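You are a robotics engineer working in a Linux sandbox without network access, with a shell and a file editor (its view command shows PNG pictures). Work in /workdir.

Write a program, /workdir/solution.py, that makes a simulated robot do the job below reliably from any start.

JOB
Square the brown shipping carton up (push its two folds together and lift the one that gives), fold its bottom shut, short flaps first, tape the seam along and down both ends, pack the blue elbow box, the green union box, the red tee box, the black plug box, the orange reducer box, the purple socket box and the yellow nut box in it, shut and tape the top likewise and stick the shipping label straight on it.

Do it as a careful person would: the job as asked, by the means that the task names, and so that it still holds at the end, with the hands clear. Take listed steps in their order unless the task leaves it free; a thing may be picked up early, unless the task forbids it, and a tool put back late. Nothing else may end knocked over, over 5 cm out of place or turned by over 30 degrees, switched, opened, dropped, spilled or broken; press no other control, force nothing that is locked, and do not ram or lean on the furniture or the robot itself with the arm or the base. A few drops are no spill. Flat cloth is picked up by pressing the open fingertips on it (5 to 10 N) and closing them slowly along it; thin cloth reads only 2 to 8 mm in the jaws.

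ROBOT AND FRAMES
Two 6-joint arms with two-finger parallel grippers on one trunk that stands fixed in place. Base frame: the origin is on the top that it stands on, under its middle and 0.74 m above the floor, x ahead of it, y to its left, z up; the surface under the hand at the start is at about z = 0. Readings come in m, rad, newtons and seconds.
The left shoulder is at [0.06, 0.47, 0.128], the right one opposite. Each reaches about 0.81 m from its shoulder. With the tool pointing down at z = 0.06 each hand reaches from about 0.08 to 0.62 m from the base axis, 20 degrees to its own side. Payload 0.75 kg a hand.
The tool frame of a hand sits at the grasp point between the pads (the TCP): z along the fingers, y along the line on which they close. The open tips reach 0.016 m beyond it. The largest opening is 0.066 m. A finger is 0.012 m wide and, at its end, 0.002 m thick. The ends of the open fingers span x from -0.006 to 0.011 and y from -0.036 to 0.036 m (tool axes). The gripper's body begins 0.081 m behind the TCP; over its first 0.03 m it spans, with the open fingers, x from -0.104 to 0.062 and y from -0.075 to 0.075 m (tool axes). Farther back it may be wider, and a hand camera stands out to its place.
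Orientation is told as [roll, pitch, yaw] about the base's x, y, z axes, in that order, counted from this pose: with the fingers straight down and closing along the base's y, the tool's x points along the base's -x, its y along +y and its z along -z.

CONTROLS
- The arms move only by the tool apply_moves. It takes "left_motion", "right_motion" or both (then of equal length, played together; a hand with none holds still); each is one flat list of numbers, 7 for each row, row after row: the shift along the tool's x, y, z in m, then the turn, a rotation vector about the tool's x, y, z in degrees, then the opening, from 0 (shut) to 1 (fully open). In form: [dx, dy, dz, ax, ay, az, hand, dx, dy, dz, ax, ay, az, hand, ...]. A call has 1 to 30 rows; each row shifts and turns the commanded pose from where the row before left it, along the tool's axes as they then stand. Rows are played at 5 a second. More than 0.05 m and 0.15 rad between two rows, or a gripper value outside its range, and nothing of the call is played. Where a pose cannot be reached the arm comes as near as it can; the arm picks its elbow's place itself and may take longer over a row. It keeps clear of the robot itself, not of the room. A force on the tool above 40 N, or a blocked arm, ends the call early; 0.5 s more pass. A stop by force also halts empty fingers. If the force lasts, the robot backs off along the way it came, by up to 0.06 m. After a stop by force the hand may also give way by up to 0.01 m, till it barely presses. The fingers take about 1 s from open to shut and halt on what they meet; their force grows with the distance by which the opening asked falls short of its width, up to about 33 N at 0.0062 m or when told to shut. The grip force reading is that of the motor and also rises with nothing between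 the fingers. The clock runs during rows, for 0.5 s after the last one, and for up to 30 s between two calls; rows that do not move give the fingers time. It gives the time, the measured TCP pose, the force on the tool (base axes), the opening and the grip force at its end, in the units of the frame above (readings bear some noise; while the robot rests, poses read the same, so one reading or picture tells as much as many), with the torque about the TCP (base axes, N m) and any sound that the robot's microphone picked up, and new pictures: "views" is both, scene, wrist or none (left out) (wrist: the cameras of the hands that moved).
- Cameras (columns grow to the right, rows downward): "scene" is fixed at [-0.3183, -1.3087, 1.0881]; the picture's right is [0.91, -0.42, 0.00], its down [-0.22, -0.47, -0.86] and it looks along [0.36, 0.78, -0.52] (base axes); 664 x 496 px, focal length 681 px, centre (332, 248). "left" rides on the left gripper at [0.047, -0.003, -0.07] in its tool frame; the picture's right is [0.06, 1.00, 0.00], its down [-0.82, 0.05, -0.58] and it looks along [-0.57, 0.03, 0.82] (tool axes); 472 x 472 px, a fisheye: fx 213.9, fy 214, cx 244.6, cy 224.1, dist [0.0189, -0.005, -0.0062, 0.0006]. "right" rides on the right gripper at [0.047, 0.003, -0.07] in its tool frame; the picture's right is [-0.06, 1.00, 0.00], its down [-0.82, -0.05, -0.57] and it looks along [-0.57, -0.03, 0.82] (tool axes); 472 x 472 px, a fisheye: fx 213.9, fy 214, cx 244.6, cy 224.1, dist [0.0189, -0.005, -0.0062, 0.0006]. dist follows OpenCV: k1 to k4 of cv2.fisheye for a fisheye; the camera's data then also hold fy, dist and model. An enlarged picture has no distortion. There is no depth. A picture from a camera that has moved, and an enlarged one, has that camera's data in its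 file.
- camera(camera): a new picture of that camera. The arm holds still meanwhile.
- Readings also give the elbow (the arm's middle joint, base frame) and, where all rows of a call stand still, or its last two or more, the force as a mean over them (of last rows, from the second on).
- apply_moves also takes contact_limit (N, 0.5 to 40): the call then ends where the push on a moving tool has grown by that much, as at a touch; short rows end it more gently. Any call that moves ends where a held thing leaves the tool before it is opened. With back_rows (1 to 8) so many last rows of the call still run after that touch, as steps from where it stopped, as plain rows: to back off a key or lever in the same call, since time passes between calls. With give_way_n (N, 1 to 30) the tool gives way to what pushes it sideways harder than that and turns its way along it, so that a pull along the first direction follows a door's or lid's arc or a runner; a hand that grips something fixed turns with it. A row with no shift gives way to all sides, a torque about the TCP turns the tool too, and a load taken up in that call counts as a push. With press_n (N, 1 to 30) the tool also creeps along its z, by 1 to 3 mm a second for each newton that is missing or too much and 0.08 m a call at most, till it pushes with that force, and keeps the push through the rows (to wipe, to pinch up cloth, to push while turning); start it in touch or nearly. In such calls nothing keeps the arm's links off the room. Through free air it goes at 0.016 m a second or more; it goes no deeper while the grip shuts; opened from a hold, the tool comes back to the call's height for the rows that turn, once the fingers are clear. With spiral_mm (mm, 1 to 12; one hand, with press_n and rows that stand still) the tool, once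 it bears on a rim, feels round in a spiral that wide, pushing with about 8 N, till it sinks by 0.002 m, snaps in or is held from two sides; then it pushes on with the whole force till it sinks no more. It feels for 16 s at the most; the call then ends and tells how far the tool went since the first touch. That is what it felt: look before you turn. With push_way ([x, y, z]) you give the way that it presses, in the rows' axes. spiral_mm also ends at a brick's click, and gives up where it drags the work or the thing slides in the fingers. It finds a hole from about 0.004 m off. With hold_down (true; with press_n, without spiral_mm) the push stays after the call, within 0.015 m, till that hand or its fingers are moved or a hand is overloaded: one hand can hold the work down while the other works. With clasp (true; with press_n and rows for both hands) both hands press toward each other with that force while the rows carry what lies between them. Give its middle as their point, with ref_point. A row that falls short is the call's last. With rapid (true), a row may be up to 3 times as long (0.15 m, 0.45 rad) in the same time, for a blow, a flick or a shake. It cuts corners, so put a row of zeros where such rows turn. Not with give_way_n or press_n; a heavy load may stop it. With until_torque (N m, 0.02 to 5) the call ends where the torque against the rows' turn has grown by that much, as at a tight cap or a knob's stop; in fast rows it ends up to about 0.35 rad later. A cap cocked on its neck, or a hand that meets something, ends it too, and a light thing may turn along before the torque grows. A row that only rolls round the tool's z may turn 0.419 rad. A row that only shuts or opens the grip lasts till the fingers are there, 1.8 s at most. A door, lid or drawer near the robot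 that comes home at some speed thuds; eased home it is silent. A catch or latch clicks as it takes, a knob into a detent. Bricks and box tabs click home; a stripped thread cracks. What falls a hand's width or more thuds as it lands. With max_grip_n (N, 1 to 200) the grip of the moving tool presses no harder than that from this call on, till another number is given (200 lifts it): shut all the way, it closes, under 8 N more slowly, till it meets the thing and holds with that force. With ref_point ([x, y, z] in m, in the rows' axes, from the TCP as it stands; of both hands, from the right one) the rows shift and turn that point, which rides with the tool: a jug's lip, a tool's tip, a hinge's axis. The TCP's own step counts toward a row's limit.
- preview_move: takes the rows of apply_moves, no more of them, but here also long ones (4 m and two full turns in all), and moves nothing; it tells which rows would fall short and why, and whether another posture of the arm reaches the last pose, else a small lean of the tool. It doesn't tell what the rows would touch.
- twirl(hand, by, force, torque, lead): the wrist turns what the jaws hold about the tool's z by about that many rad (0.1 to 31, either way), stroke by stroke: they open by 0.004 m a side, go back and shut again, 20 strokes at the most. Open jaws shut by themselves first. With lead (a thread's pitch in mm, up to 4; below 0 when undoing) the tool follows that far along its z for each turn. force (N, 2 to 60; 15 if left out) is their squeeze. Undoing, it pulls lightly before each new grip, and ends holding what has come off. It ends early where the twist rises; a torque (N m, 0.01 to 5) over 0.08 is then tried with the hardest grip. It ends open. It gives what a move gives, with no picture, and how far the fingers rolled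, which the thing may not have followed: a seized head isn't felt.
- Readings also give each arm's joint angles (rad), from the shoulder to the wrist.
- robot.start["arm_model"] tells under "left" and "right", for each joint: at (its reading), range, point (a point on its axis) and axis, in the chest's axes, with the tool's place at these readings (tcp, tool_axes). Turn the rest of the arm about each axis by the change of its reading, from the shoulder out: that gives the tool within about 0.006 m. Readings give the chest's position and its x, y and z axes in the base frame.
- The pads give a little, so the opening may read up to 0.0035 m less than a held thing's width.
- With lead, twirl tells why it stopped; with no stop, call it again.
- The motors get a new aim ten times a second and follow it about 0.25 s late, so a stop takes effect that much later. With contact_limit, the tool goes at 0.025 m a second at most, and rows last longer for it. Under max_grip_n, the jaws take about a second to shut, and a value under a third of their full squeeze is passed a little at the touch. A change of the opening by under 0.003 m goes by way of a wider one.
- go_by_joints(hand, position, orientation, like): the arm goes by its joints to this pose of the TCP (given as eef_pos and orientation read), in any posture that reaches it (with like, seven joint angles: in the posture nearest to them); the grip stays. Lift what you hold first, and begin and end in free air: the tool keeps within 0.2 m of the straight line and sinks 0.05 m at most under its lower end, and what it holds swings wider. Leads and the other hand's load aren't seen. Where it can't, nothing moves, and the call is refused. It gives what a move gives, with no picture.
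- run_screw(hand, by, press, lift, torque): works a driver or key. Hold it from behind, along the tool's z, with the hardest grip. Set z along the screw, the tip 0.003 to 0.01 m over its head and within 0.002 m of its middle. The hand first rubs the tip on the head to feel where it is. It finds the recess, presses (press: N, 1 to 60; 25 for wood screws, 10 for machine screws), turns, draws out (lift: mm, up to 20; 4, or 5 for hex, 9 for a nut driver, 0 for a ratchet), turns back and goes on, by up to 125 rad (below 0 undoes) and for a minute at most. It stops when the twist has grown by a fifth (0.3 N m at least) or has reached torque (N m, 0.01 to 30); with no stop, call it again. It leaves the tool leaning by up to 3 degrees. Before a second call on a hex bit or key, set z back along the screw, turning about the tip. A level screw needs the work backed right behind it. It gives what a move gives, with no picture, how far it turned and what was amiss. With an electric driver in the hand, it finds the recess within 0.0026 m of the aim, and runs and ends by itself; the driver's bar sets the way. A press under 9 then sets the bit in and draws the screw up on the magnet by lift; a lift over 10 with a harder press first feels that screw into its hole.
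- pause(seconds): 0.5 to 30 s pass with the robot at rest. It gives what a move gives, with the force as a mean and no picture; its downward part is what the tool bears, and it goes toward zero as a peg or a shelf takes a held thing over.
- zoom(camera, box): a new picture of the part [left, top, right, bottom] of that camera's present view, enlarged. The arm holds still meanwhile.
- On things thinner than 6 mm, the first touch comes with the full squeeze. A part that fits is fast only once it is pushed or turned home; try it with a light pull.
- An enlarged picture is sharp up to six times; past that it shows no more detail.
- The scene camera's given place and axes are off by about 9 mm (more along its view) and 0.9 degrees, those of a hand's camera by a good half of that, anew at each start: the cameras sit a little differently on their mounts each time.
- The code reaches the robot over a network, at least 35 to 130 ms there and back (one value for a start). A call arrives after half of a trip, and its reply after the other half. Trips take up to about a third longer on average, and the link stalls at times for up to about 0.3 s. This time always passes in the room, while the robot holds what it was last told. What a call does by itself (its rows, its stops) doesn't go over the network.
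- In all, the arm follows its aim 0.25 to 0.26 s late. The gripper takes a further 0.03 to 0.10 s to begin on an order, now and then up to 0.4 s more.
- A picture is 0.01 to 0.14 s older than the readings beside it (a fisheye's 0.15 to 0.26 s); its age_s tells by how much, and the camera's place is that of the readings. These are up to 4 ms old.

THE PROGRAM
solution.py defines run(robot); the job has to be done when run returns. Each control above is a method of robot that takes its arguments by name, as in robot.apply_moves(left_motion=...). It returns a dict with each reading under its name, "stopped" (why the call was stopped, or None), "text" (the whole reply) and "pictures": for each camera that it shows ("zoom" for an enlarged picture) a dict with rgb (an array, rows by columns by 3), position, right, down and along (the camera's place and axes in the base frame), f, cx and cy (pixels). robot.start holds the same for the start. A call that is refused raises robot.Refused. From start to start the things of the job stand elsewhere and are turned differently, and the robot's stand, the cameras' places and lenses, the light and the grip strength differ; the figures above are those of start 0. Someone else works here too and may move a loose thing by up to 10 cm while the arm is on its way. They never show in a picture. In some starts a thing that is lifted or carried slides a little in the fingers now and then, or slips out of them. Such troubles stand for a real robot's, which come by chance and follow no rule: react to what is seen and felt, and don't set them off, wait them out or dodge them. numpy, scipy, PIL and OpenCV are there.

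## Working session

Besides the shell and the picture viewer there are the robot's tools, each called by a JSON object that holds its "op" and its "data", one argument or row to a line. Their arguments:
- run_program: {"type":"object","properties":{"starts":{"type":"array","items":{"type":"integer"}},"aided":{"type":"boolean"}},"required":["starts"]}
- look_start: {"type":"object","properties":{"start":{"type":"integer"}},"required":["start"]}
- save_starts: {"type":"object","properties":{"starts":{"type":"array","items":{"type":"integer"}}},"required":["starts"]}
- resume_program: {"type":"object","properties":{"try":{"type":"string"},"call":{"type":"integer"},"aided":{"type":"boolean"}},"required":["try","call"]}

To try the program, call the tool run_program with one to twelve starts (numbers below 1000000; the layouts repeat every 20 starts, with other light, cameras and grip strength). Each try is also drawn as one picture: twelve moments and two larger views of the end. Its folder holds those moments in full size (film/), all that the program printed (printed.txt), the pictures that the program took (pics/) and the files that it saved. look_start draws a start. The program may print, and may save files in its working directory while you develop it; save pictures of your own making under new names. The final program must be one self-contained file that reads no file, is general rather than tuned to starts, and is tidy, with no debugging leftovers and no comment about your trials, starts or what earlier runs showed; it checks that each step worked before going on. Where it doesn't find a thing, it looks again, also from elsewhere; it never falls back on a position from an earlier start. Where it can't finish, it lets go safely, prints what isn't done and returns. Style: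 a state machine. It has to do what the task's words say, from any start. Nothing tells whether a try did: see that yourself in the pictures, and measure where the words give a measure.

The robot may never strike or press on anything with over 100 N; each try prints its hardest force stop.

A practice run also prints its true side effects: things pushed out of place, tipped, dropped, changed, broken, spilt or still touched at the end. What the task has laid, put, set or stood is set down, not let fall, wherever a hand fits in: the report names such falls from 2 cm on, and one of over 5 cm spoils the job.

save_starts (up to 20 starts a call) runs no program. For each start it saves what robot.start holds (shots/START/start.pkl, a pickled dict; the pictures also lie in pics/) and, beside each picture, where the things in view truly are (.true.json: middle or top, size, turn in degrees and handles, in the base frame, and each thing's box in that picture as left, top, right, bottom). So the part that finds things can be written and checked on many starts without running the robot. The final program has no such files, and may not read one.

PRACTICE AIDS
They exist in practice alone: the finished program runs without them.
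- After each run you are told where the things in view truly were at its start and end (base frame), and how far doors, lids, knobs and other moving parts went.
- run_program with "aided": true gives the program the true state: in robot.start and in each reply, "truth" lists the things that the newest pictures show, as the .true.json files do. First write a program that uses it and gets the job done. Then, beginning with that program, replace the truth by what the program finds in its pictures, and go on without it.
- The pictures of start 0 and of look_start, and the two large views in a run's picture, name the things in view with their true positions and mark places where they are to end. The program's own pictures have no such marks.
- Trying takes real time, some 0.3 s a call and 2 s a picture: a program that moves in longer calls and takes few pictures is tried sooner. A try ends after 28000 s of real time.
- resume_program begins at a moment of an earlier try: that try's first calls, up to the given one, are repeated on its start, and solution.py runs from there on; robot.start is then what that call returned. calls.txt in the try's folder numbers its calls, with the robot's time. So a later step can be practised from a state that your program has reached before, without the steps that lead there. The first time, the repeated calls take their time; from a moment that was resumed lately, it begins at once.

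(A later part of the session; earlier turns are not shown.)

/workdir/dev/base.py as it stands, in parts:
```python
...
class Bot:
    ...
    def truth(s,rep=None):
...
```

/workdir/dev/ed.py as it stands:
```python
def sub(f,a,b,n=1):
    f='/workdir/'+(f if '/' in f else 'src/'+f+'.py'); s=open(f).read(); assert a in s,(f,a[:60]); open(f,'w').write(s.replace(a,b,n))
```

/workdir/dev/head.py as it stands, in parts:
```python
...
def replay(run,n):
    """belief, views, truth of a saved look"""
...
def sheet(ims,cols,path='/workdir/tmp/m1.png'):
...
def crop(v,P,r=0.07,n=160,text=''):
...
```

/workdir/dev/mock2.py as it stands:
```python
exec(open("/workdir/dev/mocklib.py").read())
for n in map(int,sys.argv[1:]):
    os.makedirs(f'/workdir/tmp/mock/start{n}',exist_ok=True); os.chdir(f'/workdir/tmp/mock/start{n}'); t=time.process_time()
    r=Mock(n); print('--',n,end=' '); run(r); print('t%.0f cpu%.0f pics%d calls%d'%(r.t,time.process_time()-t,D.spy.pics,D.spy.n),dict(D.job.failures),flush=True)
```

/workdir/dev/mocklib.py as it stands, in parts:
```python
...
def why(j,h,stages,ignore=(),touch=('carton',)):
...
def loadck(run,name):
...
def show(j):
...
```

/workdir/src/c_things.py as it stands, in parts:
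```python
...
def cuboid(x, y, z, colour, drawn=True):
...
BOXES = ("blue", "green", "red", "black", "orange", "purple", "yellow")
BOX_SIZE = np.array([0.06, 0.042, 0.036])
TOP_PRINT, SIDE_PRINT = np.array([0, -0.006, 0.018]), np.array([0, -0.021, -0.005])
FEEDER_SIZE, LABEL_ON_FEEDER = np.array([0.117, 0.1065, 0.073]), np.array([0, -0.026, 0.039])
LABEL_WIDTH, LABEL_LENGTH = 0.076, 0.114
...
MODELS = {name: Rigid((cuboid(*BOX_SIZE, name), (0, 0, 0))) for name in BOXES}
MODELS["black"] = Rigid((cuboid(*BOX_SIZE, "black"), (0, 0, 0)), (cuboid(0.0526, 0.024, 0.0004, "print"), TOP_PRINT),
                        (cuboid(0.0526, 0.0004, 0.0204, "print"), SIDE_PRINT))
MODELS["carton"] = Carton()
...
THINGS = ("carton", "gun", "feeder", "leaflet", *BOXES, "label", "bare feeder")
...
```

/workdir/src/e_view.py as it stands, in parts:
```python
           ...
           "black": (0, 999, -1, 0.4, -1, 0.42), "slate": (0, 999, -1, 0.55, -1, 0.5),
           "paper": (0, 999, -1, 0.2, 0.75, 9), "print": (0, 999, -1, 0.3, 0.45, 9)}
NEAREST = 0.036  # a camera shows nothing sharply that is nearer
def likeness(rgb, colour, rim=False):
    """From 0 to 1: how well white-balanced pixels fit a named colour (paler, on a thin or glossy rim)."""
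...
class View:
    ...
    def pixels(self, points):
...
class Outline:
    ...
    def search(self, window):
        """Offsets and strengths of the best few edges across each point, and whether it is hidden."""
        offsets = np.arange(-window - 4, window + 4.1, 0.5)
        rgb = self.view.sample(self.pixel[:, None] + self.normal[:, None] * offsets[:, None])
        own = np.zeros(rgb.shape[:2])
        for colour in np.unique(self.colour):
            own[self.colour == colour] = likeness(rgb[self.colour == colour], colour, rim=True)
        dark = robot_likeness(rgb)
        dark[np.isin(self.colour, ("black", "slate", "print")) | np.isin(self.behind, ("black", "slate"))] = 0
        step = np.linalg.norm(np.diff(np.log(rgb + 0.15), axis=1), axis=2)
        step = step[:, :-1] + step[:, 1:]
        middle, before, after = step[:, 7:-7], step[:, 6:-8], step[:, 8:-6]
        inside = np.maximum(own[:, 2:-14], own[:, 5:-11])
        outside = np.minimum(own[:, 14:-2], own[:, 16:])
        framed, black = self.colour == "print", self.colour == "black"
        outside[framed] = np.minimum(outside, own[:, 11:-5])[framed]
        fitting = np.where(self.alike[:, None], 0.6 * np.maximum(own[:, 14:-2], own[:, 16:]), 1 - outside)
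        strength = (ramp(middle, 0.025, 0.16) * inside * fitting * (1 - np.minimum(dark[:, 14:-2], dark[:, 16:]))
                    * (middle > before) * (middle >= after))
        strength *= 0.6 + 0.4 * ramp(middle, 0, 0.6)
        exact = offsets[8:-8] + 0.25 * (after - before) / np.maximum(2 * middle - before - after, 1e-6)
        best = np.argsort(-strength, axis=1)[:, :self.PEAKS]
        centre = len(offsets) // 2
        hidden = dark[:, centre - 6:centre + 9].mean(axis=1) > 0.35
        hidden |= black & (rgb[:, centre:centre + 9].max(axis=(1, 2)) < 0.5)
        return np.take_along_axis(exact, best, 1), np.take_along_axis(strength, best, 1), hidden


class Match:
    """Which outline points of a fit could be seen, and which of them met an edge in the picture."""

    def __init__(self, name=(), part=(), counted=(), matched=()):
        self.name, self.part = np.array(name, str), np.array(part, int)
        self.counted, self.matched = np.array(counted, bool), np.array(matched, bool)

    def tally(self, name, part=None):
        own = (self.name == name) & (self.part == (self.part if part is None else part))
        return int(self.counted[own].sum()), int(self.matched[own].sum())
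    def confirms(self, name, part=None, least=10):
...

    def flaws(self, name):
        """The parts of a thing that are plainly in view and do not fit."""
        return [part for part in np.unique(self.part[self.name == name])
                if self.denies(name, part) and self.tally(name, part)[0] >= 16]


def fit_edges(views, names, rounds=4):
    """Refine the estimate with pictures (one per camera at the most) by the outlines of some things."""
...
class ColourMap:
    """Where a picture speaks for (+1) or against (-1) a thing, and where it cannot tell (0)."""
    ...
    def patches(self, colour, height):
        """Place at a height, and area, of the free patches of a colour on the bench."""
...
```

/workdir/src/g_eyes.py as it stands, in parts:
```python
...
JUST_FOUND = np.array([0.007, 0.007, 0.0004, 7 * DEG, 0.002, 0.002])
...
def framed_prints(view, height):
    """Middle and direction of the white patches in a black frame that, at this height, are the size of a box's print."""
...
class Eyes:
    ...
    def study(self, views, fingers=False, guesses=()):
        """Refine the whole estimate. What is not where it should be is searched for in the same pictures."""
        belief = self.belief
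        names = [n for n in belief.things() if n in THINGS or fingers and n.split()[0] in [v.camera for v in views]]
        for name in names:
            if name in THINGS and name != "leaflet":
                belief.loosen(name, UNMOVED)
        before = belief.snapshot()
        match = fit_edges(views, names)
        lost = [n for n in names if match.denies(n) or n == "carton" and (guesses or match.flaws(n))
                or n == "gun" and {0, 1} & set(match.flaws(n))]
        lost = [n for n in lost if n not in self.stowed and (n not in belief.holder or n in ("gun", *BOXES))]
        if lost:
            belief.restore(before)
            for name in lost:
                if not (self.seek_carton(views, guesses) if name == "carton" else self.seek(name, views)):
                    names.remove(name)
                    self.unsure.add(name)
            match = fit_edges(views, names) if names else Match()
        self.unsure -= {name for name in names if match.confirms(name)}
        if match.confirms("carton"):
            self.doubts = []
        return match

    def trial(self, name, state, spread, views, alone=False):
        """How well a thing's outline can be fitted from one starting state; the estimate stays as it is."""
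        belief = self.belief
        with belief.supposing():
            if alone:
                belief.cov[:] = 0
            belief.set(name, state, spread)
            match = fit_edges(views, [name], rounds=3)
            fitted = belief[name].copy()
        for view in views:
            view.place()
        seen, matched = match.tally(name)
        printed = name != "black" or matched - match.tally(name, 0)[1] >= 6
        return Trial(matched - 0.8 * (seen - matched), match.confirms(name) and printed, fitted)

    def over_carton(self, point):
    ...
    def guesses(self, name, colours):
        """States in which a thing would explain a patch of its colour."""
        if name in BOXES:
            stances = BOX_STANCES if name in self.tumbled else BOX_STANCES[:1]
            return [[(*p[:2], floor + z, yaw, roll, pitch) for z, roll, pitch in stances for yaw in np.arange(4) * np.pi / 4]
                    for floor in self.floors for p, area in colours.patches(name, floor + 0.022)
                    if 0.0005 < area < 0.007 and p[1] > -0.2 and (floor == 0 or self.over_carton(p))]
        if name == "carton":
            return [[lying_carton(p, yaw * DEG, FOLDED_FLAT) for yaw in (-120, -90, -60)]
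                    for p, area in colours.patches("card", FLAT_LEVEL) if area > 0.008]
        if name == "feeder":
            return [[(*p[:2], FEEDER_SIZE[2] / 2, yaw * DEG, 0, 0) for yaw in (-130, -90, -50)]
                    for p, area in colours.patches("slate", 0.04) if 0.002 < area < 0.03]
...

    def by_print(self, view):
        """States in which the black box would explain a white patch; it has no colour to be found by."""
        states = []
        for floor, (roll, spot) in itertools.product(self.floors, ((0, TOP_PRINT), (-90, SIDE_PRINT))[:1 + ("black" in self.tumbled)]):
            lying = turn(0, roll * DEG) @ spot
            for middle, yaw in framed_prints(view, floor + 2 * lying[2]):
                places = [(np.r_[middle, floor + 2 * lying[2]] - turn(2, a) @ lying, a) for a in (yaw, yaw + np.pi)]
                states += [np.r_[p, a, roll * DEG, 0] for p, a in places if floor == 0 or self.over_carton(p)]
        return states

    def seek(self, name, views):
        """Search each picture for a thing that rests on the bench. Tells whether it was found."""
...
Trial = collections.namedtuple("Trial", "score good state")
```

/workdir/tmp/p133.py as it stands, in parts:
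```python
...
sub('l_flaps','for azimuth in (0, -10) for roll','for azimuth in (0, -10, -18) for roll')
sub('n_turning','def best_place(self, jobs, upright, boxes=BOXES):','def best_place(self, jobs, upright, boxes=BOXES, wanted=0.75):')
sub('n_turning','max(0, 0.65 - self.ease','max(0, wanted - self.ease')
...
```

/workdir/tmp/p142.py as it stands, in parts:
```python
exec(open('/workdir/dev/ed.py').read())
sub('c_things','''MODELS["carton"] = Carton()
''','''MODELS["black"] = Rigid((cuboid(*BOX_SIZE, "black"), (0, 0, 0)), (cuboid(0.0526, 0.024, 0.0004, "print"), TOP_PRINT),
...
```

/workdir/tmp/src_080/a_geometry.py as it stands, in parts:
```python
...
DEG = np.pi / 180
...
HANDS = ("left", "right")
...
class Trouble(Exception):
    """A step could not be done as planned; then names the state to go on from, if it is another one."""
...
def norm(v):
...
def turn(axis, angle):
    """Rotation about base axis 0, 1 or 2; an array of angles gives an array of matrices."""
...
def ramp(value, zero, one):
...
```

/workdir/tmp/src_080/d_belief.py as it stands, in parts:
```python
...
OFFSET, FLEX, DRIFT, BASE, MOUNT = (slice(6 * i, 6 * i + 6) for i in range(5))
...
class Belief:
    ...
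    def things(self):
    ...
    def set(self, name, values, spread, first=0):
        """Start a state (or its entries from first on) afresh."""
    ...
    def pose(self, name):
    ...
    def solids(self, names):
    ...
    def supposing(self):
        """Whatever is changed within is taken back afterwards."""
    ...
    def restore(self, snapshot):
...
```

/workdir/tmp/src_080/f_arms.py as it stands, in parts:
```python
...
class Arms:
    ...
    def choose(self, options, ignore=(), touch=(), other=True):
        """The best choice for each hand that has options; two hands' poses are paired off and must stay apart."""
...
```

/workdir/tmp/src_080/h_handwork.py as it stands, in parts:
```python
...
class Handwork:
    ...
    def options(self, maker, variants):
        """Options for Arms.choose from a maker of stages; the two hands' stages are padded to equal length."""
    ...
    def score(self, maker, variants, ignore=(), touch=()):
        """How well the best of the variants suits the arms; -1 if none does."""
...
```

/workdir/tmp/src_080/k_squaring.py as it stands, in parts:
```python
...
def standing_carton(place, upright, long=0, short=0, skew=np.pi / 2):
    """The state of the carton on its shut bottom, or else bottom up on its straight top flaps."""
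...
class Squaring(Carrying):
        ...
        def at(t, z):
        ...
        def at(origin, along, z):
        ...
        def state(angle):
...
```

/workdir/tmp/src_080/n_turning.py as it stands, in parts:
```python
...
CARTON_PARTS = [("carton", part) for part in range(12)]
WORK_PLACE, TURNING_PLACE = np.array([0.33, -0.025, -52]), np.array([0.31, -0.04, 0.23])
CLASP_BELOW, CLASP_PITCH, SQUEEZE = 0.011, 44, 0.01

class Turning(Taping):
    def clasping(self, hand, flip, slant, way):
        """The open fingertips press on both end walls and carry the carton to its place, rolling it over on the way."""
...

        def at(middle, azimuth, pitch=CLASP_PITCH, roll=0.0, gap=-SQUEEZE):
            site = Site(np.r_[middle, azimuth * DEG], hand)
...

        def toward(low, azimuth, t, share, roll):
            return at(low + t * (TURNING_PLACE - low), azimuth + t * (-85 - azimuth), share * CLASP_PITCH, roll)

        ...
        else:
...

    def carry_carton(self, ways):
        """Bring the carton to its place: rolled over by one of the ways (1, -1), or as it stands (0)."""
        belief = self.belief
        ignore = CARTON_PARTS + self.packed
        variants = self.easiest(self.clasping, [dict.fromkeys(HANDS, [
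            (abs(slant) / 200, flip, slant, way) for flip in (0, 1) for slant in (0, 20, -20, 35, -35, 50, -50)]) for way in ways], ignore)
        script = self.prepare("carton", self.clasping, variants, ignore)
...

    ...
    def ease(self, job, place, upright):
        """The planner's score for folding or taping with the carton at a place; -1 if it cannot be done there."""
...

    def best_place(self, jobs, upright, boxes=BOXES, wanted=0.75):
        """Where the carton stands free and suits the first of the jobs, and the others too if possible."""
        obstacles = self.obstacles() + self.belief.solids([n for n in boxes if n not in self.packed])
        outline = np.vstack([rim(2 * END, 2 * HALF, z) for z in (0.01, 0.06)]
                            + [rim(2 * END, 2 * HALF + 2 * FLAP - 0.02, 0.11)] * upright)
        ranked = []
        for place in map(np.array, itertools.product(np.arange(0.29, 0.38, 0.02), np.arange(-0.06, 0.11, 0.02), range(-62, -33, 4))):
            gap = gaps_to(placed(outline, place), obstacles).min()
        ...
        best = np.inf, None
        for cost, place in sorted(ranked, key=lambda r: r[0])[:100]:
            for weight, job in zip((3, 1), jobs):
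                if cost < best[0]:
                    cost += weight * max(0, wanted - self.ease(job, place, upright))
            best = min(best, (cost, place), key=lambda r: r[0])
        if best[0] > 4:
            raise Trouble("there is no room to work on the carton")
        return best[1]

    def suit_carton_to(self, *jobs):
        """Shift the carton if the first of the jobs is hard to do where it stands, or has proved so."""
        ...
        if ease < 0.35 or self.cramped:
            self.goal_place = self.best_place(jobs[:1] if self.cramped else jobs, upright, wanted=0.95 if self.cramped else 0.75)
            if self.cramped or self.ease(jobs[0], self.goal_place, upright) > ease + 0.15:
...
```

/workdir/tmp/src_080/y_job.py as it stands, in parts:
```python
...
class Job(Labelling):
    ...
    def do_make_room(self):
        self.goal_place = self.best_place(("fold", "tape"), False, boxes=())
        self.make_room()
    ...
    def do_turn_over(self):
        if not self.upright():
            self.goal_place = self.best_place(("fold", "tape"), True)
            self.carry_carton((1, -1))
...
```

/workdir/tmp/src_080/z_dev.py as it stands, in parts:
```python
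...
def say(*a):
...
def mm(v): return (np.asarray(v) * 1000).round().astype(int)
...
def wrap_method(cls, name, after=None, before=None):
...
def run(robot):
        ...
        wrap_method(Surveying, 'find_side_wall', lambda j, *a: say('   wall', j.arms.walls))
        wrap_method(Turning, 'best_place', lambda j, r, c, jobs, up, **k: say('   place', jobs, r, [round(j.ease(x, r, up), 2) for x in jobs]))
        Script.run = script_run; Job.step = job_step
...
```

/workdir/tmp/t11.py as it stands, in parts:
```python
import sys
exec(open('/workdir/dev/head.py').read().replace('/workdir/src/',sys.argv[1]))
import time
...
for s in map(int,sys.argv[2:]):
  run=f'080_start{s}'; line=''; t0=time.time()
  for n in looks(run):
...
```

View /workdir/tmp/m1.png

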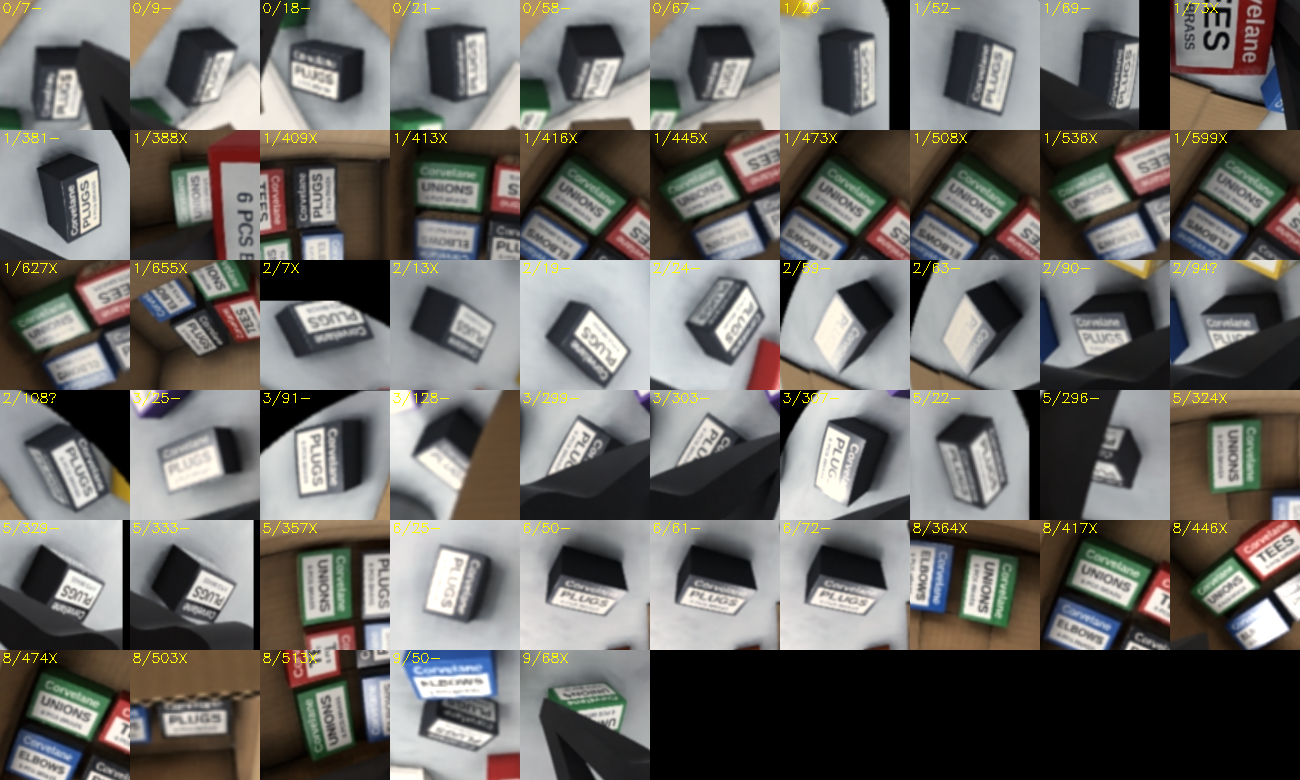

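```bash
cd /workdir && cat > tmp/t12.py <<'E'
exec(open('/workdir/dev/head.py').read())
ims=[]
for s,n in eval(sys.argv[1]):
    run=f'080_start{s}'; e,views,truth,k=replay(run,n); b=e.belief; t=next((x for k,x in truth.items() if k.startswith('black') and k.endswith('box')),None); T=np.array(t['centre'])
    v=[v for v in views if v.camera=='left'][0]
    fit_edges(views,[x for x in b.things() if x in THINGS and x!='black']); best=None
    for dy in (0,180):
      for sh in ((0,0),(0.006,0),(-0.006,0),(0,0.006),(0,-0.006)):
        with b.supposing():
            b.cov[:]=0; b.set('black',[T[0]+sh[0],T[1]+sh[1],T[2],(t['yaw']+dy)*DEG,0,0],JUST_FOUND); m=fit_edges([v],['black'],rounds=3); S,g=m.tally('black'); sc=g-0.8*(S-g)
            if best is None or sc>best[0]:
                im=crop(v,T,0.06,240,'%d/%d'%(s,n)); o=m.outlines[0]; u=v.pixels(T); k=240/2/(v.focal[0]*0.06/norm(T-v.p))
                for q,a,c in zip(v.pixels(o.point),m.matched,m.counted): cv2.circle(im,tuple(((q-u)*k+120).astype(int)),2,(0,255,0) if a else (255,0,0) if c else (255,0,255),-1)
                best=(sc,[m.tally('black',i)[::-1] for i in range(3)],im,mm(b['black'][:3]-T))
    b.absent.add('black'); print(s,n,best[1],best[3],[mm(x[:3]-T) for x in e.by_print(v)],[(mm(p-T),round(a,4)) for p,a in ColourMap(v,'black').patches('black',0.022) if norm(p-T)<0.06]); ims.append(best[2])
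sheet(ims,6)
E
python3 tmp/t12.py "[(0,9),(0,18),(0,21),(0,58),(1,20),(1,52),(1,381),(1,409),(1,413),(1,473),(2,19),(2,24),(2,59),(3,25),(3,91),(6,25),(6,61),(8,417)]"
```

```text
0 9 [(16, 22), (2, 8), (0, 0)] [10  5  0] [array([ -97, -449,    0]), array([ -86, -445,    0])] [(array([-5,  1,  4]), np.float64(0.0031))]
0 18 [(17, 21), (4, 12), (0, 0)] [2 3 0] [array([-285,  244,    0]), array([-273,  244,    0]), array([1, 3, 0]), array([ 9, 13,  0])] [(array([-14, -10,   4]), np.float64(0.0042))]
0 21 [(14, 20), (8, 14), (0, 6)] [2 6 0] [array([ 22, -31,   0]), array([ 31, -39,   0])] [(array([-8, -1,  4]), np.float64(0.0028))]
0 58 [(17, 21), (3, 7), (0, 0)] [3 3 0] [] [(array([-17,  -7,   4]), np.float64(0.0046))]
1 20 [(13, 14), (1, 5), (0, 0)] [9 0 0] [array([-661, -493,    0]), array([-649, -496,    0])] [(array([-10,  -6,   4]), np.float64(0.0027))]
1 52 [(15, 20), (4, 9), (0, 0)] [9 0 0] [array([9, 0, 0]), array([19,  6,  0])] [(array([ 4, -3,  4]), np.float64(0.0036))]
1 381 [(25, 29), (4, 13), (0, 0)] [10  0  0] [array([ 9, -1,  0]), array([19,  6,  0])] [(array([-2,  5,  4]), np.float64(0.0032))]
1 409 [(4, 4), (18, 18), (8, 8)] [ 10 -10   0] [array([ 4, -1, -6]), array([  9, -12,  -6]), array([4, 1, 2]), array([  9, -10,   2]), array([ 2, 10, 38]), array([ 6, -1, 38])] [(array([ 11, -24,  -2]), np.float64(0.0091))]
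1 413 [(7, 7), (16, 16), (0, 0)] [5 1 0] [array([-77,  17,  -6]), array([-72,   6,  -6]), array([ 7, -1, -6]), array([ 11, -12,  -6]), array([-59, -21,  -6]), array([-55, -33,  -6]), array([-76,  20,   2]), array([-71,   9,   2]), array([5, 2, 2]), array([ 9, -9,  2]), array([-59, -17,   2]), array([-55, -28,   2]), array([-73,  33,  38]), array([-69,  22,  38]), array([-4, 18, 38]), array([ 1,  7, 38]), array([-59,   1,  38]), array([-54, -10,  38])] [(array([ 15, -17,  -2]), np.float64(0.0053))]
1 473 [(3, 3), (16, 16), (5, 7)] [ 11 -12   0] [array([-75,  17,  -6]), array([-71,   6,  -6]), array([ 8, -1, -6]), array([ 13, -12,  -6]), array([-54, -20,  -6]), array([-49, -31,  -6]), array([-76,  17,  -3]), array([-72,   8,  -3]), array([ 6,  0, -3]), array([10, -9, -3]), array([-55, -19,  -3]), array([-51, -28,  -3]), array([-76,  18,   2]), array([-72,   7,   2]), array([5, 1, 2]), array([10, -9,  2]), array([-55, -17,   2]), array([-51, -28,   2]), array([-76,  19,   5]), array([-73,  10,   5]), array([3, 2, 5]), array([ 7, -7,  5]), array([-56, -16,   5]), array([-52, -25,   5]), array([-80,  25,  38]), array([-75,  14,  38]), array([-10,  11,  38]), array([-5,  0, 38]), array([-80,  26,  41]), array([-76,  16,  41]), array([-12,  11,  41]), array([-8,  2, 41])] [(array([ 15, -19,  -2]), np.float64(0.005))]
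2 19 [(14, 22), (8, 15), (0, 0)] [14  9  0] [array([ 3, 13,  0]), array([14,  8,  0])] [(array([15, -3,  4]), np.float64(0.0025))]
2 24 [(19, 22), (3, 9), (0, 0)] [11 10  0] [array([ 2, 14,  0]), array([13,  9,  0])] [(array([2, 3, 4]), np.float64(0.0025))]
2 59 [(11, 21), (3, 16), (0, 0)] [8 3 0] [] [(array([22, 20,  4]), np.float64(0.0024))]
3 25 [(6, 18), (3, 15), (0, 0)] [8 4 0] [] [(array([19, 36,  4]), np.float64(0.001))]
3 91 [(10, 20), (6, 14), (0, 0)] [9 7 0] [array([-6, -7,  0]), array([ 4, -1,  0])] [(array([22, 12,  4]), np.float64(0.0018))]
6 25 [(12, 25), (8, 18), (0, 0)] [11 13  0] [] [(array([14, 21,  4]), np.float64(0.0012))]
6 61 [(12, 24), (2, 11), (0, 0)] [0 2 0] [] [(array([ 8, 23,  4]), np.float64(0.0027))]
8 417 [(15, 15), (16, 16), (0, 0)] [1 2 0] [array([-84,  -3,  -6]), array([-76, -12,  -6]), array([ 3,  1, -6]), array([10, -8, -6]), array([-84,  -2,  -3]), array([-78, -10,  -3]), array([ 1,  2, -3]), array([ 7, -6, -3]), array([-85,  -1,   2]), array([-77, -10,   2]), array([-1,  3,  2]), array([ 7, -6,  2]), array([-85,  -1,   5]), array([-79,  -8,   5]), array([-3,  4,  5]), array([ 4, -4,  5]), array([-89,   7,  38]), array([-81,  -2,  38]), array([-17,  11,  38]), array([-9,  2, 38]), array([-89,   8,  41]), array([-83,   0,  41]), array([-19,  12,  41]), array([-12,   4,  41])] [(array([ 6, -3, -2]), np.float64(0.0031))]
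```

View /workdir/tmp/m1.png

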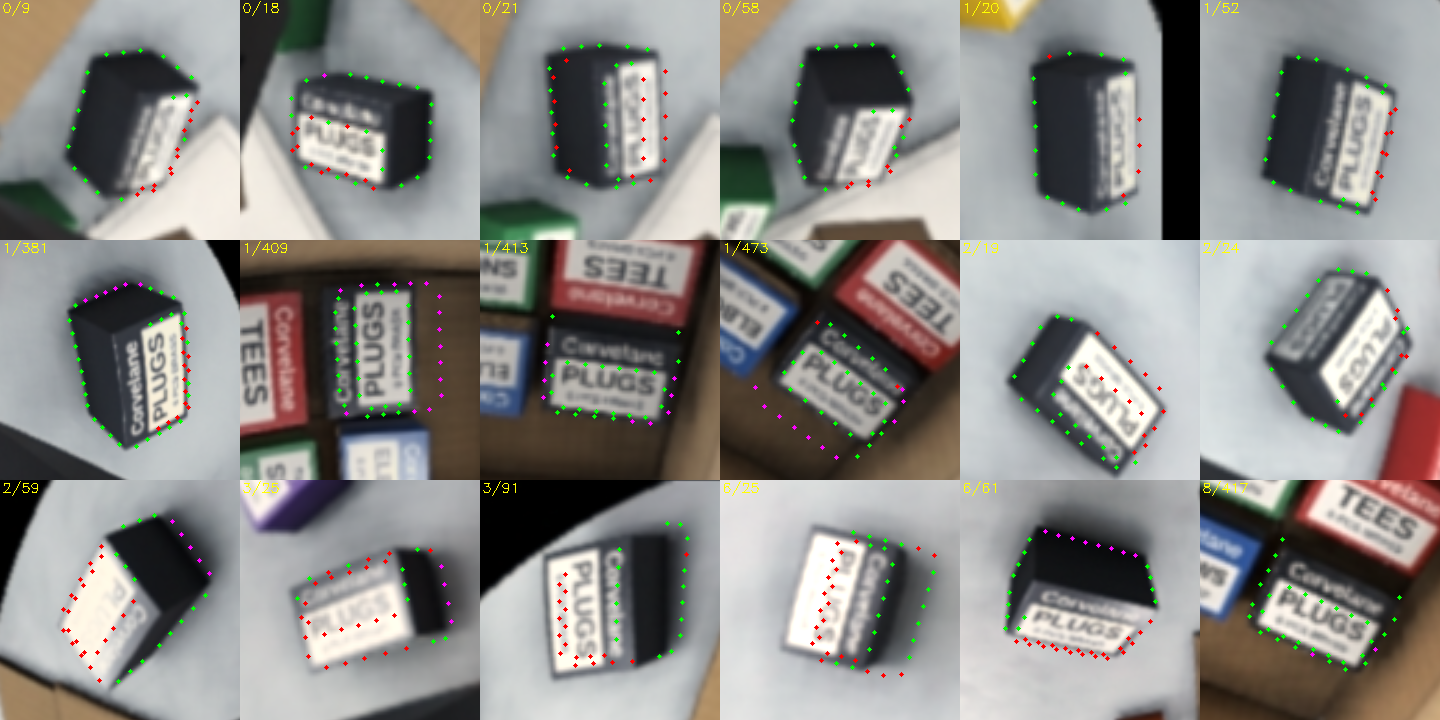

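```bash
cd /workdir && cat > tmp/p143.py <<'E'
exec(open('/workdir/dev/ed.py').read())
sub('c_things','''(cuboid(0.0526, 0.024, 0.0004, "print"), TOP_PRINT),
                        (cuboid(0.0526, 0.0004, 0.0204, "print"), SIDE_PRINT))''','''(cuboid(0.0526, 0.024, 0.0004, "print"), PRINT_AT))''')
sub('c_things','''TOP_PRINT, SIDE_PRINT = np.array([0, -0.006, 0.018]), np.array([0, -0.021, -0.005])
''','''PRINT_AT = np.array([0, -0.006, 0.018])
''')
sub('e_view','''"print": (0, 999, -1, 0.3, 0.45, 9)}''','''"print": (0, 999, -1, 0.3, 0.45, 9),
           "grey": (0, 999, -1, 0.4, -1, 0.74)}''')
sub('e_view','''        framed, black = self.colour == "print", self.colour == "black"
        outside[framed] = np.minimum(outside, own[:, 11:-5])[framed]
''','')
sub('e_view','''        strength = (ramp(middle, 0.025, 0.16) * inside * fitting * (1 - np.minimum(dark[:, 14:-2], dark[:, 16:]))
                    * (middle > before) * (middle >= after))
''','''        suiting = inside * fitting * (1 - np.minimum(dark[:, 14:-2], dark[:, 16:]))
        centre = len(offsets) // 2
        hidden = dark[:, centre - 6:centre + 9].mean(axis=1) > 0.35
        black = (self.name == "black") & ~self.alike
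        if black.any():
            suiting[black], hidden[black] = self.black_edges(rgb[black], inside[black], self.colour[black] == "print")
        strength = ramp(middle, 0.025, 0.16) * suiting * (middle > before) * (middle >= after)
''')
sub('e_view','''        centre = len(offsets) // 2
        hidden = dark[:, centre - 6:centre + 9].mean(axis=1) > 0.35
        hidden |= black & (rgb[:, centre:centre + 9].max(axis=(1, 2)) < 0.5)
        return np.take_along_axis(exact, best, 1), np.take_along_axis(strength, best, 1), hidden
''','''        return np.take_along_axis(exact, best, 1), np.take_along_axis(strength, best, 1), hidden

    @staticmethod
    def black_edges(rgb, inside, on_print):
        """Gloss can make the black box grey, so its edges are told by which side is brighter. Against dark it has none."""
        level, grey, centre = np.log(rgb.mean(axis=2) + 0.15), likeness(rgb, "grey"), rgb.shape[1] // 2
        rise = level[:, 10:-6] - level[:, 6:-10]
        suiting = np.where(on_print[:, None], ramp(-rise, 0.03, 0.15) * inside * np.maximum(grey[:, 10:-6], grey[:, 12:-4]),
                           ramp(rise, 0.03, 0.15) * np.maximum(grey[:, 4:-12], grey[:, 6:-10]))
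        dim = rgb[:, centre:centre + 9].max(axis=(1, 2)) < 0.5
        return suiting, ~on_print & dim & (grey[:, centre - 4:centre].min(axis=1) > 0.5)
''')
sub('e_view','''("black", "slate", "print"))''','''("black", "slate"))''')
sub('g_eyes','''        for floor, (roll, spot) in itertools.product(self.floors, ((0, TOP_PRINT), (-90, SIDE_PRINT))[:1 + ("black" in self.tumbled)]):
            lying = turn(0, roll * DEG) @ spot
            for middle, yaw in framed_prints(view, floor + 2 * lying[2]):
                places = [(np.r_[middle, floor + 2 * lying[2]] - turn(2, a) @ lying, a) for a in (yaw, yaw + np.pi)]
                states += [np.r_[p, a, roll * DEG, 0] for p, a in places if floor == 0 or self.over_carton(p)]
        return states
''','''        for top in np.add(self.floors, BOX_SIZE[2]):
            for middle, yaw in framed_prints(view, top):
                states += [np.r_[np.r_[middle, top] - turn(2, a) @ PRINT_AT, a, 0, 0] for a in (yaw, yaw + np.pi)]
        if "black" in self.belief:
            states += [self.belief["black"] + a * np.eye(6)[3] for a in (0, np.pi)]
        return [state for state in states if self.may_lie("black", state[:3])]

    def may_lie(self, name, p):
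        """A box lies on the bench or in the carton, and not where another one is."""
        others = [n for n in BOXES if n != name and n in self.belief and n not in self.unsure]
        return ((p[2] < BOX_SIZE[0] / 2 + 0.002 or self.over_carton(p)) and p[1] > -0.2
                and all(norm(p - self.belief.pose(n)[0]) > 0.03 for n in others))
''')
sub('g_eyes','''        printed = name != "black" or matched - match.tally(name, 0)[1] >= 6
        return Trial(matched - 0.8 * (seen - matched), match.confirms(name) and printed, fitted)
''','''        unmistakable = name != "black" or match.confirms(name, 1, least=7) or matched > 0.8 * (match.name == name).sum() > 15
        return Trial(matched - 0.8 * (seen - matched), match.confirms(name) and unmistakable, fitted)
''')
sub('g_eyes','''                or n == "gun" and {0, 1} & set(match.flaws(n))]
''','''                or n == "gun" and {0, 1} & set(match.flaws(n)) or n == "black" and n not in belief.holder and match.doubts(n)]
''')
sub('e_view','''    def flaws(self, name):''','''    def doubts(self, name):
        seen, matched = self.tally(name)
        return seen >= 30 and matched < 0.75 * seen

    def flaws(self, name):''')
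E
python3 tmp/p143.py; python3 tmp/t12.py "[(0,9),(0,18),(0,21),(0,58),(1,20),(1,52),(1,381),(1,409),(1,413),(1,473),(2,19),(2,24),(2,59),(3,25),(3,91),(6,25),(6,61),(8,417)]" | cut -c1-60; cp tmp/m1.png tmp/m2.png;  python3 tmp/t11.py /workdir/src/ 0 1 2 3 4 5 6 7 8 9
```

```text
0 9 [(18, 22), (8, 12), (0, 0)] [9 5 0] [] [(array([-5,  1, 
0 18 [(22, 22), (12, 12), (0, 0)] [2 3 0] [array([-285,  244
0 21 [(19, 20), (9, 13), (0, 0)] [2 6 0] [array([ 22, -31,  
0 58 [(20, 21), (6, 7), (0, 0)] [2 4 0] [] [(array([-17,  -7
1 20 [(14, 17), (7, 11), (0, 0)] [10 -1  0] [array([-661, -4
1 52 [(20, 20), (9, 9), (0, 0)] [9 0 0] [array([9, 0, 0]), a
1 381 [(35, 35), (13, 13), (0, 0)] [10 -1  0] [array([ 9, -1
1 409 [(7, 8), (18, 18), (0, 0)] [4 1 0] [array([ 4, -1, -6]
1 413 [(3, 4), (16, 16), (0, 0)] [6 2 0] [array([ 7, -1, -6]
1 473 [(7, 7), (16, 16), (0, 0)] [6 1 0] [array([ 8, -1, -6]
2 19 [(22, 22), (15, 15), (0, 0)] [14  8  0] [array([ 3, 13,
2 24 [(22, 22), (14, 14), (0, 0)] [12  9  0] [array([ 2, 14,
2 59 [(16, 26), (4, 16), (0, 0)] [6 0 0] [] [(array([22, 20,
3 25 [(13, 22), (10, 15), (0, 0)] [8 2 0] [] [(array([19, 36
3 91 [(20, 20), (13, 13), (0, 0)] [4 0 0] [array([-6, -7,  0
6 25 [(18, 25), (12, 18), (0, 0)] [1 4 0] [] [(array([14, 21
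6 61 [(30, 34), (9, 12), (0, 0)] [0 3 0] [] [(array([ 8, 23,
8 417 [(9, 12), (16, 16), (0, 0)] [0 2 0] [array([ 3,  1, -6
0  7X +++++++ 5s
1 .+++++++++++++..........++.++.++.+ 409X  413X +++ 508X ++.+ 627X + 39s
2  7X + 13X .+++++ 59-  63- +++..+++++.....++.+ 21s
3 .+ 25- +++++. 128- ..+++ 15s
4 ..++..++..... 9s
5 ..++++++++.+.. 296- .....++.++ 21s
6 +++ 25-  50- ++ 5s
7 ...+++++++... 12s
8 .+++........++......++++ 446- +++ 27s
9 + 10- . 15- .++++.++ 6s
```

View /workdir/tmp/m1.png

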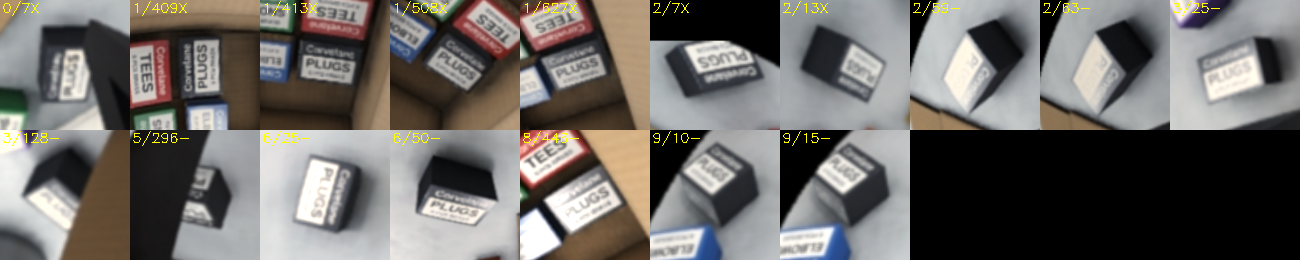

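```bash
cd /workdir && cat > tmp/p144.py <<'E'
exec(open('/workdir/dev/ed.py').read())
sub('e_view','''           "grey": (0, 999, -1, 0.4, -1, 0.74)}''','''           "grey": (0, 999, -1, 0.4, -1, 0.95)}''')
sub('g_eyes','''        """A box lies on the bench or in the carton, and not where another one is."""
        others = [n for n in BOXES if n != name and n in self.belief and n not in self.unsure]
        return ((p[2] < BOX_SIZE[0] / 2 + 0.002 or self.over_carton(p)) and p[1] > -0.2
                and all(norm(p - self.belief.pose(n)[0]) > 0.03 for n in others))
''','''        """A box lies on the bench, in the carton or on a box in it, and not where another one is."""
        others = [p - self.belief.pose(n)[0] for n in BOXES if n != name and n in self.belief and n not in self.unsure]
        borne = p[2] < 0.05 or self.over_carton(p) and any(norm(away[:2]) < 0.04 for away in others)
        return borne and p[1] > -0.2 and all(norm(away) > 0.03 for away in others)
''')
sub('g_eyes','''                    if 0.0005 < area < 0.007 and p[1] > -0.2 and (floor == 0 or self.over_carton(p))]''',
'''                    if 0.0005 < area < 0.007 and self.may_lie(name, p) and (floor == 0 or self.over_carton(p))]''')
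sub('g_eyes','''                or n == "gun" and {0, 1} & set(match.flaws(n)) or n == "black" and n not in belief.holder and match.doubts(n)]
        lost = [n for n in lost if n not in self.stowed and (n not in belief.holder or n in ("gun", *BOXES))]
        if lost:
            belief.restore(before)
''','''                or n == "gun" and {0, 1} & set(match.flaws(n))]
        lost = [n for n in lost if n not in self.stowed and (n not in belief.holder or n in ("gun", *BOXES))]
        maybe_reversed = match.doubts("black") and "black" not in (*lost, *self.stowed, *belief.holder)
        if lost or maybe_reversed:
            belief.restore(before)
            if maybe_reversed:
                self.seek("black", views)
''')
E
python3 tmp/p144.py; python3 tmp/t11.py /workdir/src/ 0 1 2 3 4 5 6 7 8 9
```

```text
0  7X +++++++ 4s
1 .+++++++++++++..........++.++.++ 388X ++ 413X +++++ 564X .+++ 36s
2  7X + 13X .++++++++++..+++++.....++.+ 19s
3 .+ 25- +++++. 128- ..+++ 14s
4 ..++..++..... 7s
5 ..++++++++.+.. 296- .....++.++ 20s
6 +++ 25- +++ 5s
7 ...+++++++... 12s
8 .+++........++......++++ 446- +++ 27s
9 + 10- .+.++++.++ 6s
```

```bash
cd /workdir && grep -n "turn_over" -A6 runs/080_start7/log.txt | cut -c1-220 | head -24; cat > tmp/t13.py <<'E'
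exec(open('/workdir/dev/mocklib.py').read())
j=loadck('080_start7','turn_over'); show(j); b=j.belief; a=j.arms; j.goal_place=j.best_place(("fold","tape"),True); print(j.goal_place,mm(b['right'][OFFSET]))
for h in HANDS:
  for way in (1,-1):
    for flip in (0,1):
        for slant in (0,20,-20,35,-35,50,-50):
            w=why(j,h,j.clasping(h,flip,slant,way),ignore=CARTON_PARTS)
            if 'm0' in w: print(h,way,flip,slant,w)
E
python3 tmp/t13.py
```

```text
234:#267 t515 ===== turn_over cpu 34 pics 92 real 651
235-#267 t515    place ('fold', 'tape') [  0.33  -0.04 -50.  ] [np.float64(0.75), np.float64(0.93)]
236:#267 t515 TROUBLE choose:1197 < prepare:1716 < carry_carton:2751 < do_turn_over:3036 :: the right arm has no way to do this
237-#267 t515 ===== recover cpu 38 pics 92 real 655
238:#267 t515 ===== turn_over cpu 38 pics 92 real 655
239-#267 t515   go l 0.98  q[-1.1 -0.1  1.4 -0.   1.3  0. ] r 0.95  q[ 1.  -0.2  1.5 -0.   1.3  0. ]
240-#271 t522 look lrs 0.7s car 292/343 red 14/24 
241-#271 t522       carton [335 -27 126] [-45   0   0] sk88 up[54 87 56 84] | TRUE [334 -26 127] yaw-45.0 tilt90 a87 bB90 fB90 lB90 rB90
242-#271 t522    place ('fold', 'tape') [  0.33  -0.04 -50.  ] [np.float64(0.74), np.float64(0.96)]
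243:#271 t522 TROUBLE choose:1197 < prepare:1716 < carry_carton:2751 < do_turn_over:3036 :: the right arm has no way to do this
244-#271 t522 ===== recover cpu 44 pics 95 real 670
245:#271 t522 ===== turn_over cpu 44 pics 95 real 670
246-#271 t522   go l 1.00  q[-1.1 -0.1  1.4 -0.   1.3  0. ] r 1.00  q[ 1.  -0.2  1.5 -0.   1.3  0. ]
247-#275 t529 look lrs 0.3s car 284/335 red 14/23 
248-#275 t529       carton [335 -27 126] [-45   0   0] sk88 up[55 86 56 83] | TRUE [334 -26 127] yaw-45.0 tilt90 a87 bB90 fB90 lB90 rB90
249-#275 t529    place ('fold', 'tape') [  0.33  -0.04 -50.  ] [np.float64(0.74), np.float64(0.96)]
250:#275 t529 TROUBLE choose:1197 < prepare:1716 < carry_carton:2751 < do_turn_over:3036 :: the right arm has no way to do this
251-#275 t529 ===== recover cpu 49 pics 98 real 683
252-#275 t529 ===== give_up cpu 49 pics 98 real 683
253:#277 t540 END cpu 49 pics 98 real 691 {('turn_over', 'bottom', 0): 3}
carton [335 -27 126] [-45.   0.   0.]; gun [ 381 -406   29] [-10.   0.  -0.]; feeder [ 241 -229   37] [-85.   0.   0.]; leaflet [502 -49   0] [-9.  0. 30.]; blue [ 81 177  18] [121.  -0.   0.]; green [444 284  19] [-31.   0.   0.]; red [501 357  18] [153.   0.   0.]; black [404 496  17] [51.  0.  0.]; orange [ 98 299  18] [202.   0.  -0.]; purple [275 379  18] [22.  0.  0.]; yellow [372 342  18] [0. 0. 0.]; walls [0.665 0.642]
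[  0.33  -0.04 -50.  ] [ 1  3 11 -5 -4 38]
left 1 0 -50 lost@carry10 | m0.37 j6@hover0 g46@leave0
left 1 1 -50 m0.36 j6@hover0 g49@down0 | lost@carry10
left -1 0 -35 m0.15 j6@meet0 g45@leave0 | lost@carry11
left -1 0 -50 m0.37 j6@hover0 g46@leave0 | lost@carry10
left -1 1 -35 lost@carry11 | m0.14 j6@hover0 g74@hover0
left -1 1 -50 lost@carry10 | m0.36 j6@hover0 g49@down0
right 1 0 0 lost@carry8 | m0.01 j4@carry0 g-15@leave0
right 1 0 20 lost@carry7 | m0.33 j4@hover0 g-10@leave0
right 1 0 35 lost@carry6 | m0.13 j5@carry14 g-8@leave0
right 1 1 0 m0.38 j4@carry0 g-7@meet0 | lost@carry8
right 1 1 20 m0.41 j5@carry14 g-3@meet0 | lost@carry7
right 1 1 35 m0.15 j5@carry14 g-1@meet0 | lost@carry6
right -1 0 0 m0.37 j4@carry0 g-15@leave0 | lost@carry12
right -1 0 20 m0.41 j5@carry5 g-10@leave0 | lost@carry13
right -1 0 35 m0.15 j5@carry5 g-8@leave0 | lost@carry14
right -1 1 0 lost@carry12 | m0.01 j4@carry0 g-7@meet0
right -1 1 20 lost@carry13 | m0.32 j4@hover0 g-3@meet0
right -1 1 35 lost@carry14 | m0.13 j5@carry5 g-1@meet0
```

```bash
cd /workdir && cat > tmp/p145.py <<'E'
exec(open('/workdir/dev/ed.py').read())
sub('n_turning','''def clasping(self, hand, flip, slant, way):''','''def clasping(self, hand, flip, slant, steep, way):''')
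sub('n_turning','''def at(middle, azimuth, pitch=CLASP_PITCH, roll=0.0''','''def at(middle, azimuth, pitch=steep, roll=0.0''')
sub('n_turning','''share * CLASP_PITCH, roll)''','''share * steep, roll)''')
sub('n_turning','''CLASP_BELOW, CLASP_PITCH, SQUEEZE = 0.011, 44, 0.01''','''CLASP_BELOW, SQUEEZE = 0.011, 0.01''')
sub('n_turning','''    def carry_carton(self, ways):
''','''    @staticmethod
    def clasps(way):
        return dict.fromkeys(HANDS, [(abs(slant) / 200 + (steep - 44) / 25, flip, slant, steep, way) for flip in (0, 1)
                                     for slant in (0, 20, -20, 35, -35, 50, -50) for steep in (44, 52)])

    def carry_carton(self, ways):
''')
sub('n_turning','''[dict.fromkeys(HANDS, [
            (abs(slant) / 200, flip, slant, way) for flip in (0, 1) for slant in (0, 20, -20, 35, -35, 50, -50)]) for way in ways], ignore)''',
'''[self.clasps(way) for way in ways], ignore)''')
sub('n_turning','''    def best_place(self, jobs, upright, boxes=BOXES, wanted=0.75):
        """Where the carton stands free and suits the first of the jobs, and the others too if possible."""
        obstacles = self.obstacles() + self.belief.solids([n for n in boxes if n not in self.packed])
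''','''    def ease_of_carrying(self, place, ways):
        """The planner's score for carrying the carton to a place by one of the ways; with none, for taking it up there."""
        self.goal_place = place
        with self.belief.supposing():
            if not ways:
                self.belief["carton"][:] = standing_carton(place, False)
            ignore = CARTON_PARTS + (self.packed if ways else list(BOXES))
            return max(self.score(self.clasping, self.clasps(way), ignore) for way in ways or (0,))

    def choose_place(self, jobs, upright, ways=(), wanted=0.75):
        """Find where the carton stands free and suits the first of the jobs, and the others too if possible."""
        obstacles = self.obstacles() + self.belief.solids([n for n in BOXES if ways and n not in self.packed])
''')
sub('n_turning','''range(-62, -33, 4))):''','''range(-74, -33, 4))):''')
sub('n_turning','''for cost, place in sorted(ranked, key=lambda r: r[0])[:100]:''','''for cost, place in sorted(ranked, key=lambda r: r[0])[:200]:''')
sub('n_turning','''            best = min(best, (cost, place), key=lambda r: r[0])
        if best[0] > 4:
            raise Trouble("there is no room to work on the carton")
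        return best[1]
''','''            if cost < best[0]:
                carrying = self.ease_of_carrying(place, ways)
                cost += 12 if carrying == -1 else 2 * max(0, 0.4 - carrying)
            best = min(best, (cost, place), key=lambda r: r[0])
        if best[0] > 12:
            raise Trouble("there is no room to work on the carton")
        self.goal_place = best[1]
''')
sub('n_turning','''self.goal_place = self.best_place(jobs[:1] if self.cramped else jobs, upright, wanted=0.95 if self.cramped else 0.75)''',
'''self.choose_place(jobs[:1] if self.cramped else jobs, upright, (0,), 0.95 if self.cramped else 0.75)''')
sub('y_job','''self.goal_place = self.best_place(("fold", "tape"), False, boxes=())''','''self.choose_place(("fold", "tape"), False)''')
sub('y_job','''self.goal_place = self.best_place(("fold", "tape"), True)''','''self.choose_place(("fold", "tape"), True, (1, -1))''')
sub('z_dev',"""wrap_method(Turning, 'best_place', lambda j, r, c, jobs, up, **k: say('   place', jobs, r, [round(j.ease(x, r, up), 2) for x in jobs]))""",
"""wrap_method(Turning, 'choose_place', lambda j, r, c, jobs, up, *a: say('   place', jobs, j.goal_place, [float(round(j.ease(x, j.goal_place, up), 2)) for x in jobs], '%.1fs' % (time.process_time() - c)), lambda *a: time.process_time())""")
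E
python3 tmp/p145.py; grep -n "best_place\|CLASP_PITCH" src/*.py dev/*.py; cat > tmp/t13.py <<'E'
exec(open('/workdir/dev/mocklib.py').read())
j=loadck('080_start7','turn_over'); t=time.time(); j.choose_place(("fold","tape"),True,(1,-1)); print(j.goal_place,time.time()-t,j.ease_of_carrying(j.goal_place,(1,-1)),j.ease('fold',j.goal_place,True))
print(j.arms.choose(j.options(j.clasping,j.clasps(1)),CARTON_PARTS,(),False)['right'].option[2])
E
python3 tmp/t13.py; cat src/k_squaring.py | head -60; cat dev/mock2.py dev/mo.sh
```

```text
[  0.35  -0.04 -62.  ] 116.22026181221008 0.6955948235472228 0.8089165079837687
[0, 20, 44, 1]
# ---------------------------------------------------------------- squaring the carton up

FLAT_LENGTH, FLAT_DEPTH = LENGTH + WIDTH, 2 * ON_FLAPS
RAISED, OVERFOLD, SQUARE_ENOUGH = 80, 48, 75
POP_FORCE, WRIST_YIELD = 23.0, 0.45


def placed(points, place):
    """Points of the carton's frame, for a place (x, y, azimuth in degrees)."""
    return points @ turn(2, place[2] * DEG).T + [place[0], place[1], 0]


def place_of(state):
    return np.array([state[0], state[1], state[3] / DEG])


def standing_carton(place, upright, long=0, short=0, skew=np.pi / 2):
    """The state of the carton on its shut bottom, or else bottom up on its straight top flaps."""
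    return np.r_[place[:2], ON_BOTTOM if upright else ON_FLAPS, place[2] * DEG, 0, 0, skew,
                 np.array([long, short] * 2 + [90 * upright] * 4) * DEG]


def carton_noise(shift=0.0, yaw=0.0, skew=0.0, upper=(0, 0, 0, 0), tilt=0.0, lift=0.0):
    return np.r_[shift, shift, lift, np.array([yaw, tilt, tilt, skew, *upper]) * DEG]


class Squaring(Carrying):
    def obstacles(self):
        return self.belief.solids([n for n in ("feeder", "leaflet", "gun") if n in self.belief
                                   and n not in self.belief.holder]) + FIXTURES

    def work_plots(self):
        return [plot(np.r_[self.goal_place[:2], 0], (self.goal_place[2] + turned) * DEG, 0.36, 0.2) for turned in (0, 45, 90, 135)]

    def flat_plots(self, place):
        """The bench that is needed for sliding the flat carton to a place and for the left hand beside it."""
        start = place_of(self.belief["carton"])
        stops = [start + t * (place - start) for t in (0.25, 0.6, 1)]
        plots = [plot(np.r_[stop[:2], 0], stop[2] * DEG, FLAT_LENGTH + 0.012, FLAT_DEPTH + 0.012) for stop in stops]
        return plots + [plot(placed(-(FLAT_LENGTH / 2 + 0.06) * X, place), place[2] * DEG, 0.13, 0.05)]

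    def flat_place(self):
        """Where the flat carton is best opened: near where it lies, with room for both hands at its folds."""
        belief, obstacles = self.belief, self.obstacles()
        start, outline = place_of(belief["carton"]), rim(FLAT_LENGTH, FLAT_DEPTH, 0.008)
        boxes = np.array([belief.pose(name)[0] for name in BOXES])
        now = gaps_to(placed(outline, start), obstacles).min()
        ranked = []
        for place in [start, *map(np.array, itertools.product((0.27, 0.3, 0.33), np.arange(0, 0.25, 0.02), range(-110, -69, 10)))]:
            gaps = [gaps_to(placed(outline, start + t * (place - start)), obstacles).min() for t in (0.2, 0.5, 1)]
            beside = gaps_to(placed(np.array([[FLAT_LENGTH / 2 + 0.08, 0, 0.05]]), place), obstacles)[0]
            if min(gaps) > min(now, 0.008) - 0.002 and gaps[2] > 0.012 and beside > 0.03:
                moved = norm((place - start) / [0.2, 0.2, 50])
                ranked.append((moved + 0.5 * (moved > 0) + 0.25 * (gaps_to(boxes, self.flat_plots(place)) < 0.03).sum(), place))
        best = None
        for cost, place in sorted(ranked, key=lambda r: r[0])[:120]:
            if best is not None and cost > best[0]:
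                break
            flat = lying_carton(place, place[2] * DEG, FOLDED_FLAT)
            opened = lying_carton(placed(-WIDTH / 2 * X, place), place[2] * DEG, 85 * DEG)
exec(open("/workdir/dev/mocklib.py").read())
for n in map(int,sys.argv[1:]):
    os.makedirs(f'/workdir/tmp/mock/start{n}',exist_ok=True); os.chdir(f'/workdir/tmp/mock/start{n}'); t=time.process_time()
    r=Mock(n); print('--',n,end=' '); run(r); print('t%.0f cpu%.0f pics%d calls%d'%(r.t,time.process_time()-t,D.spy.pics,D.spy.n),dict(D.job.failures),flush=True)
#!/bin/bash
# mo.sh run cols scale patterns...
r=$1; c=$2; s=$3; shift 3; f=""; for p in "$@"; do f="$f $(ls /workdir/runs/$r/looks/$p*.jpg | head -1)"; done
python3 /workdir/dev/mont.py /workdir/tmp/m1.png $c $s $f
```

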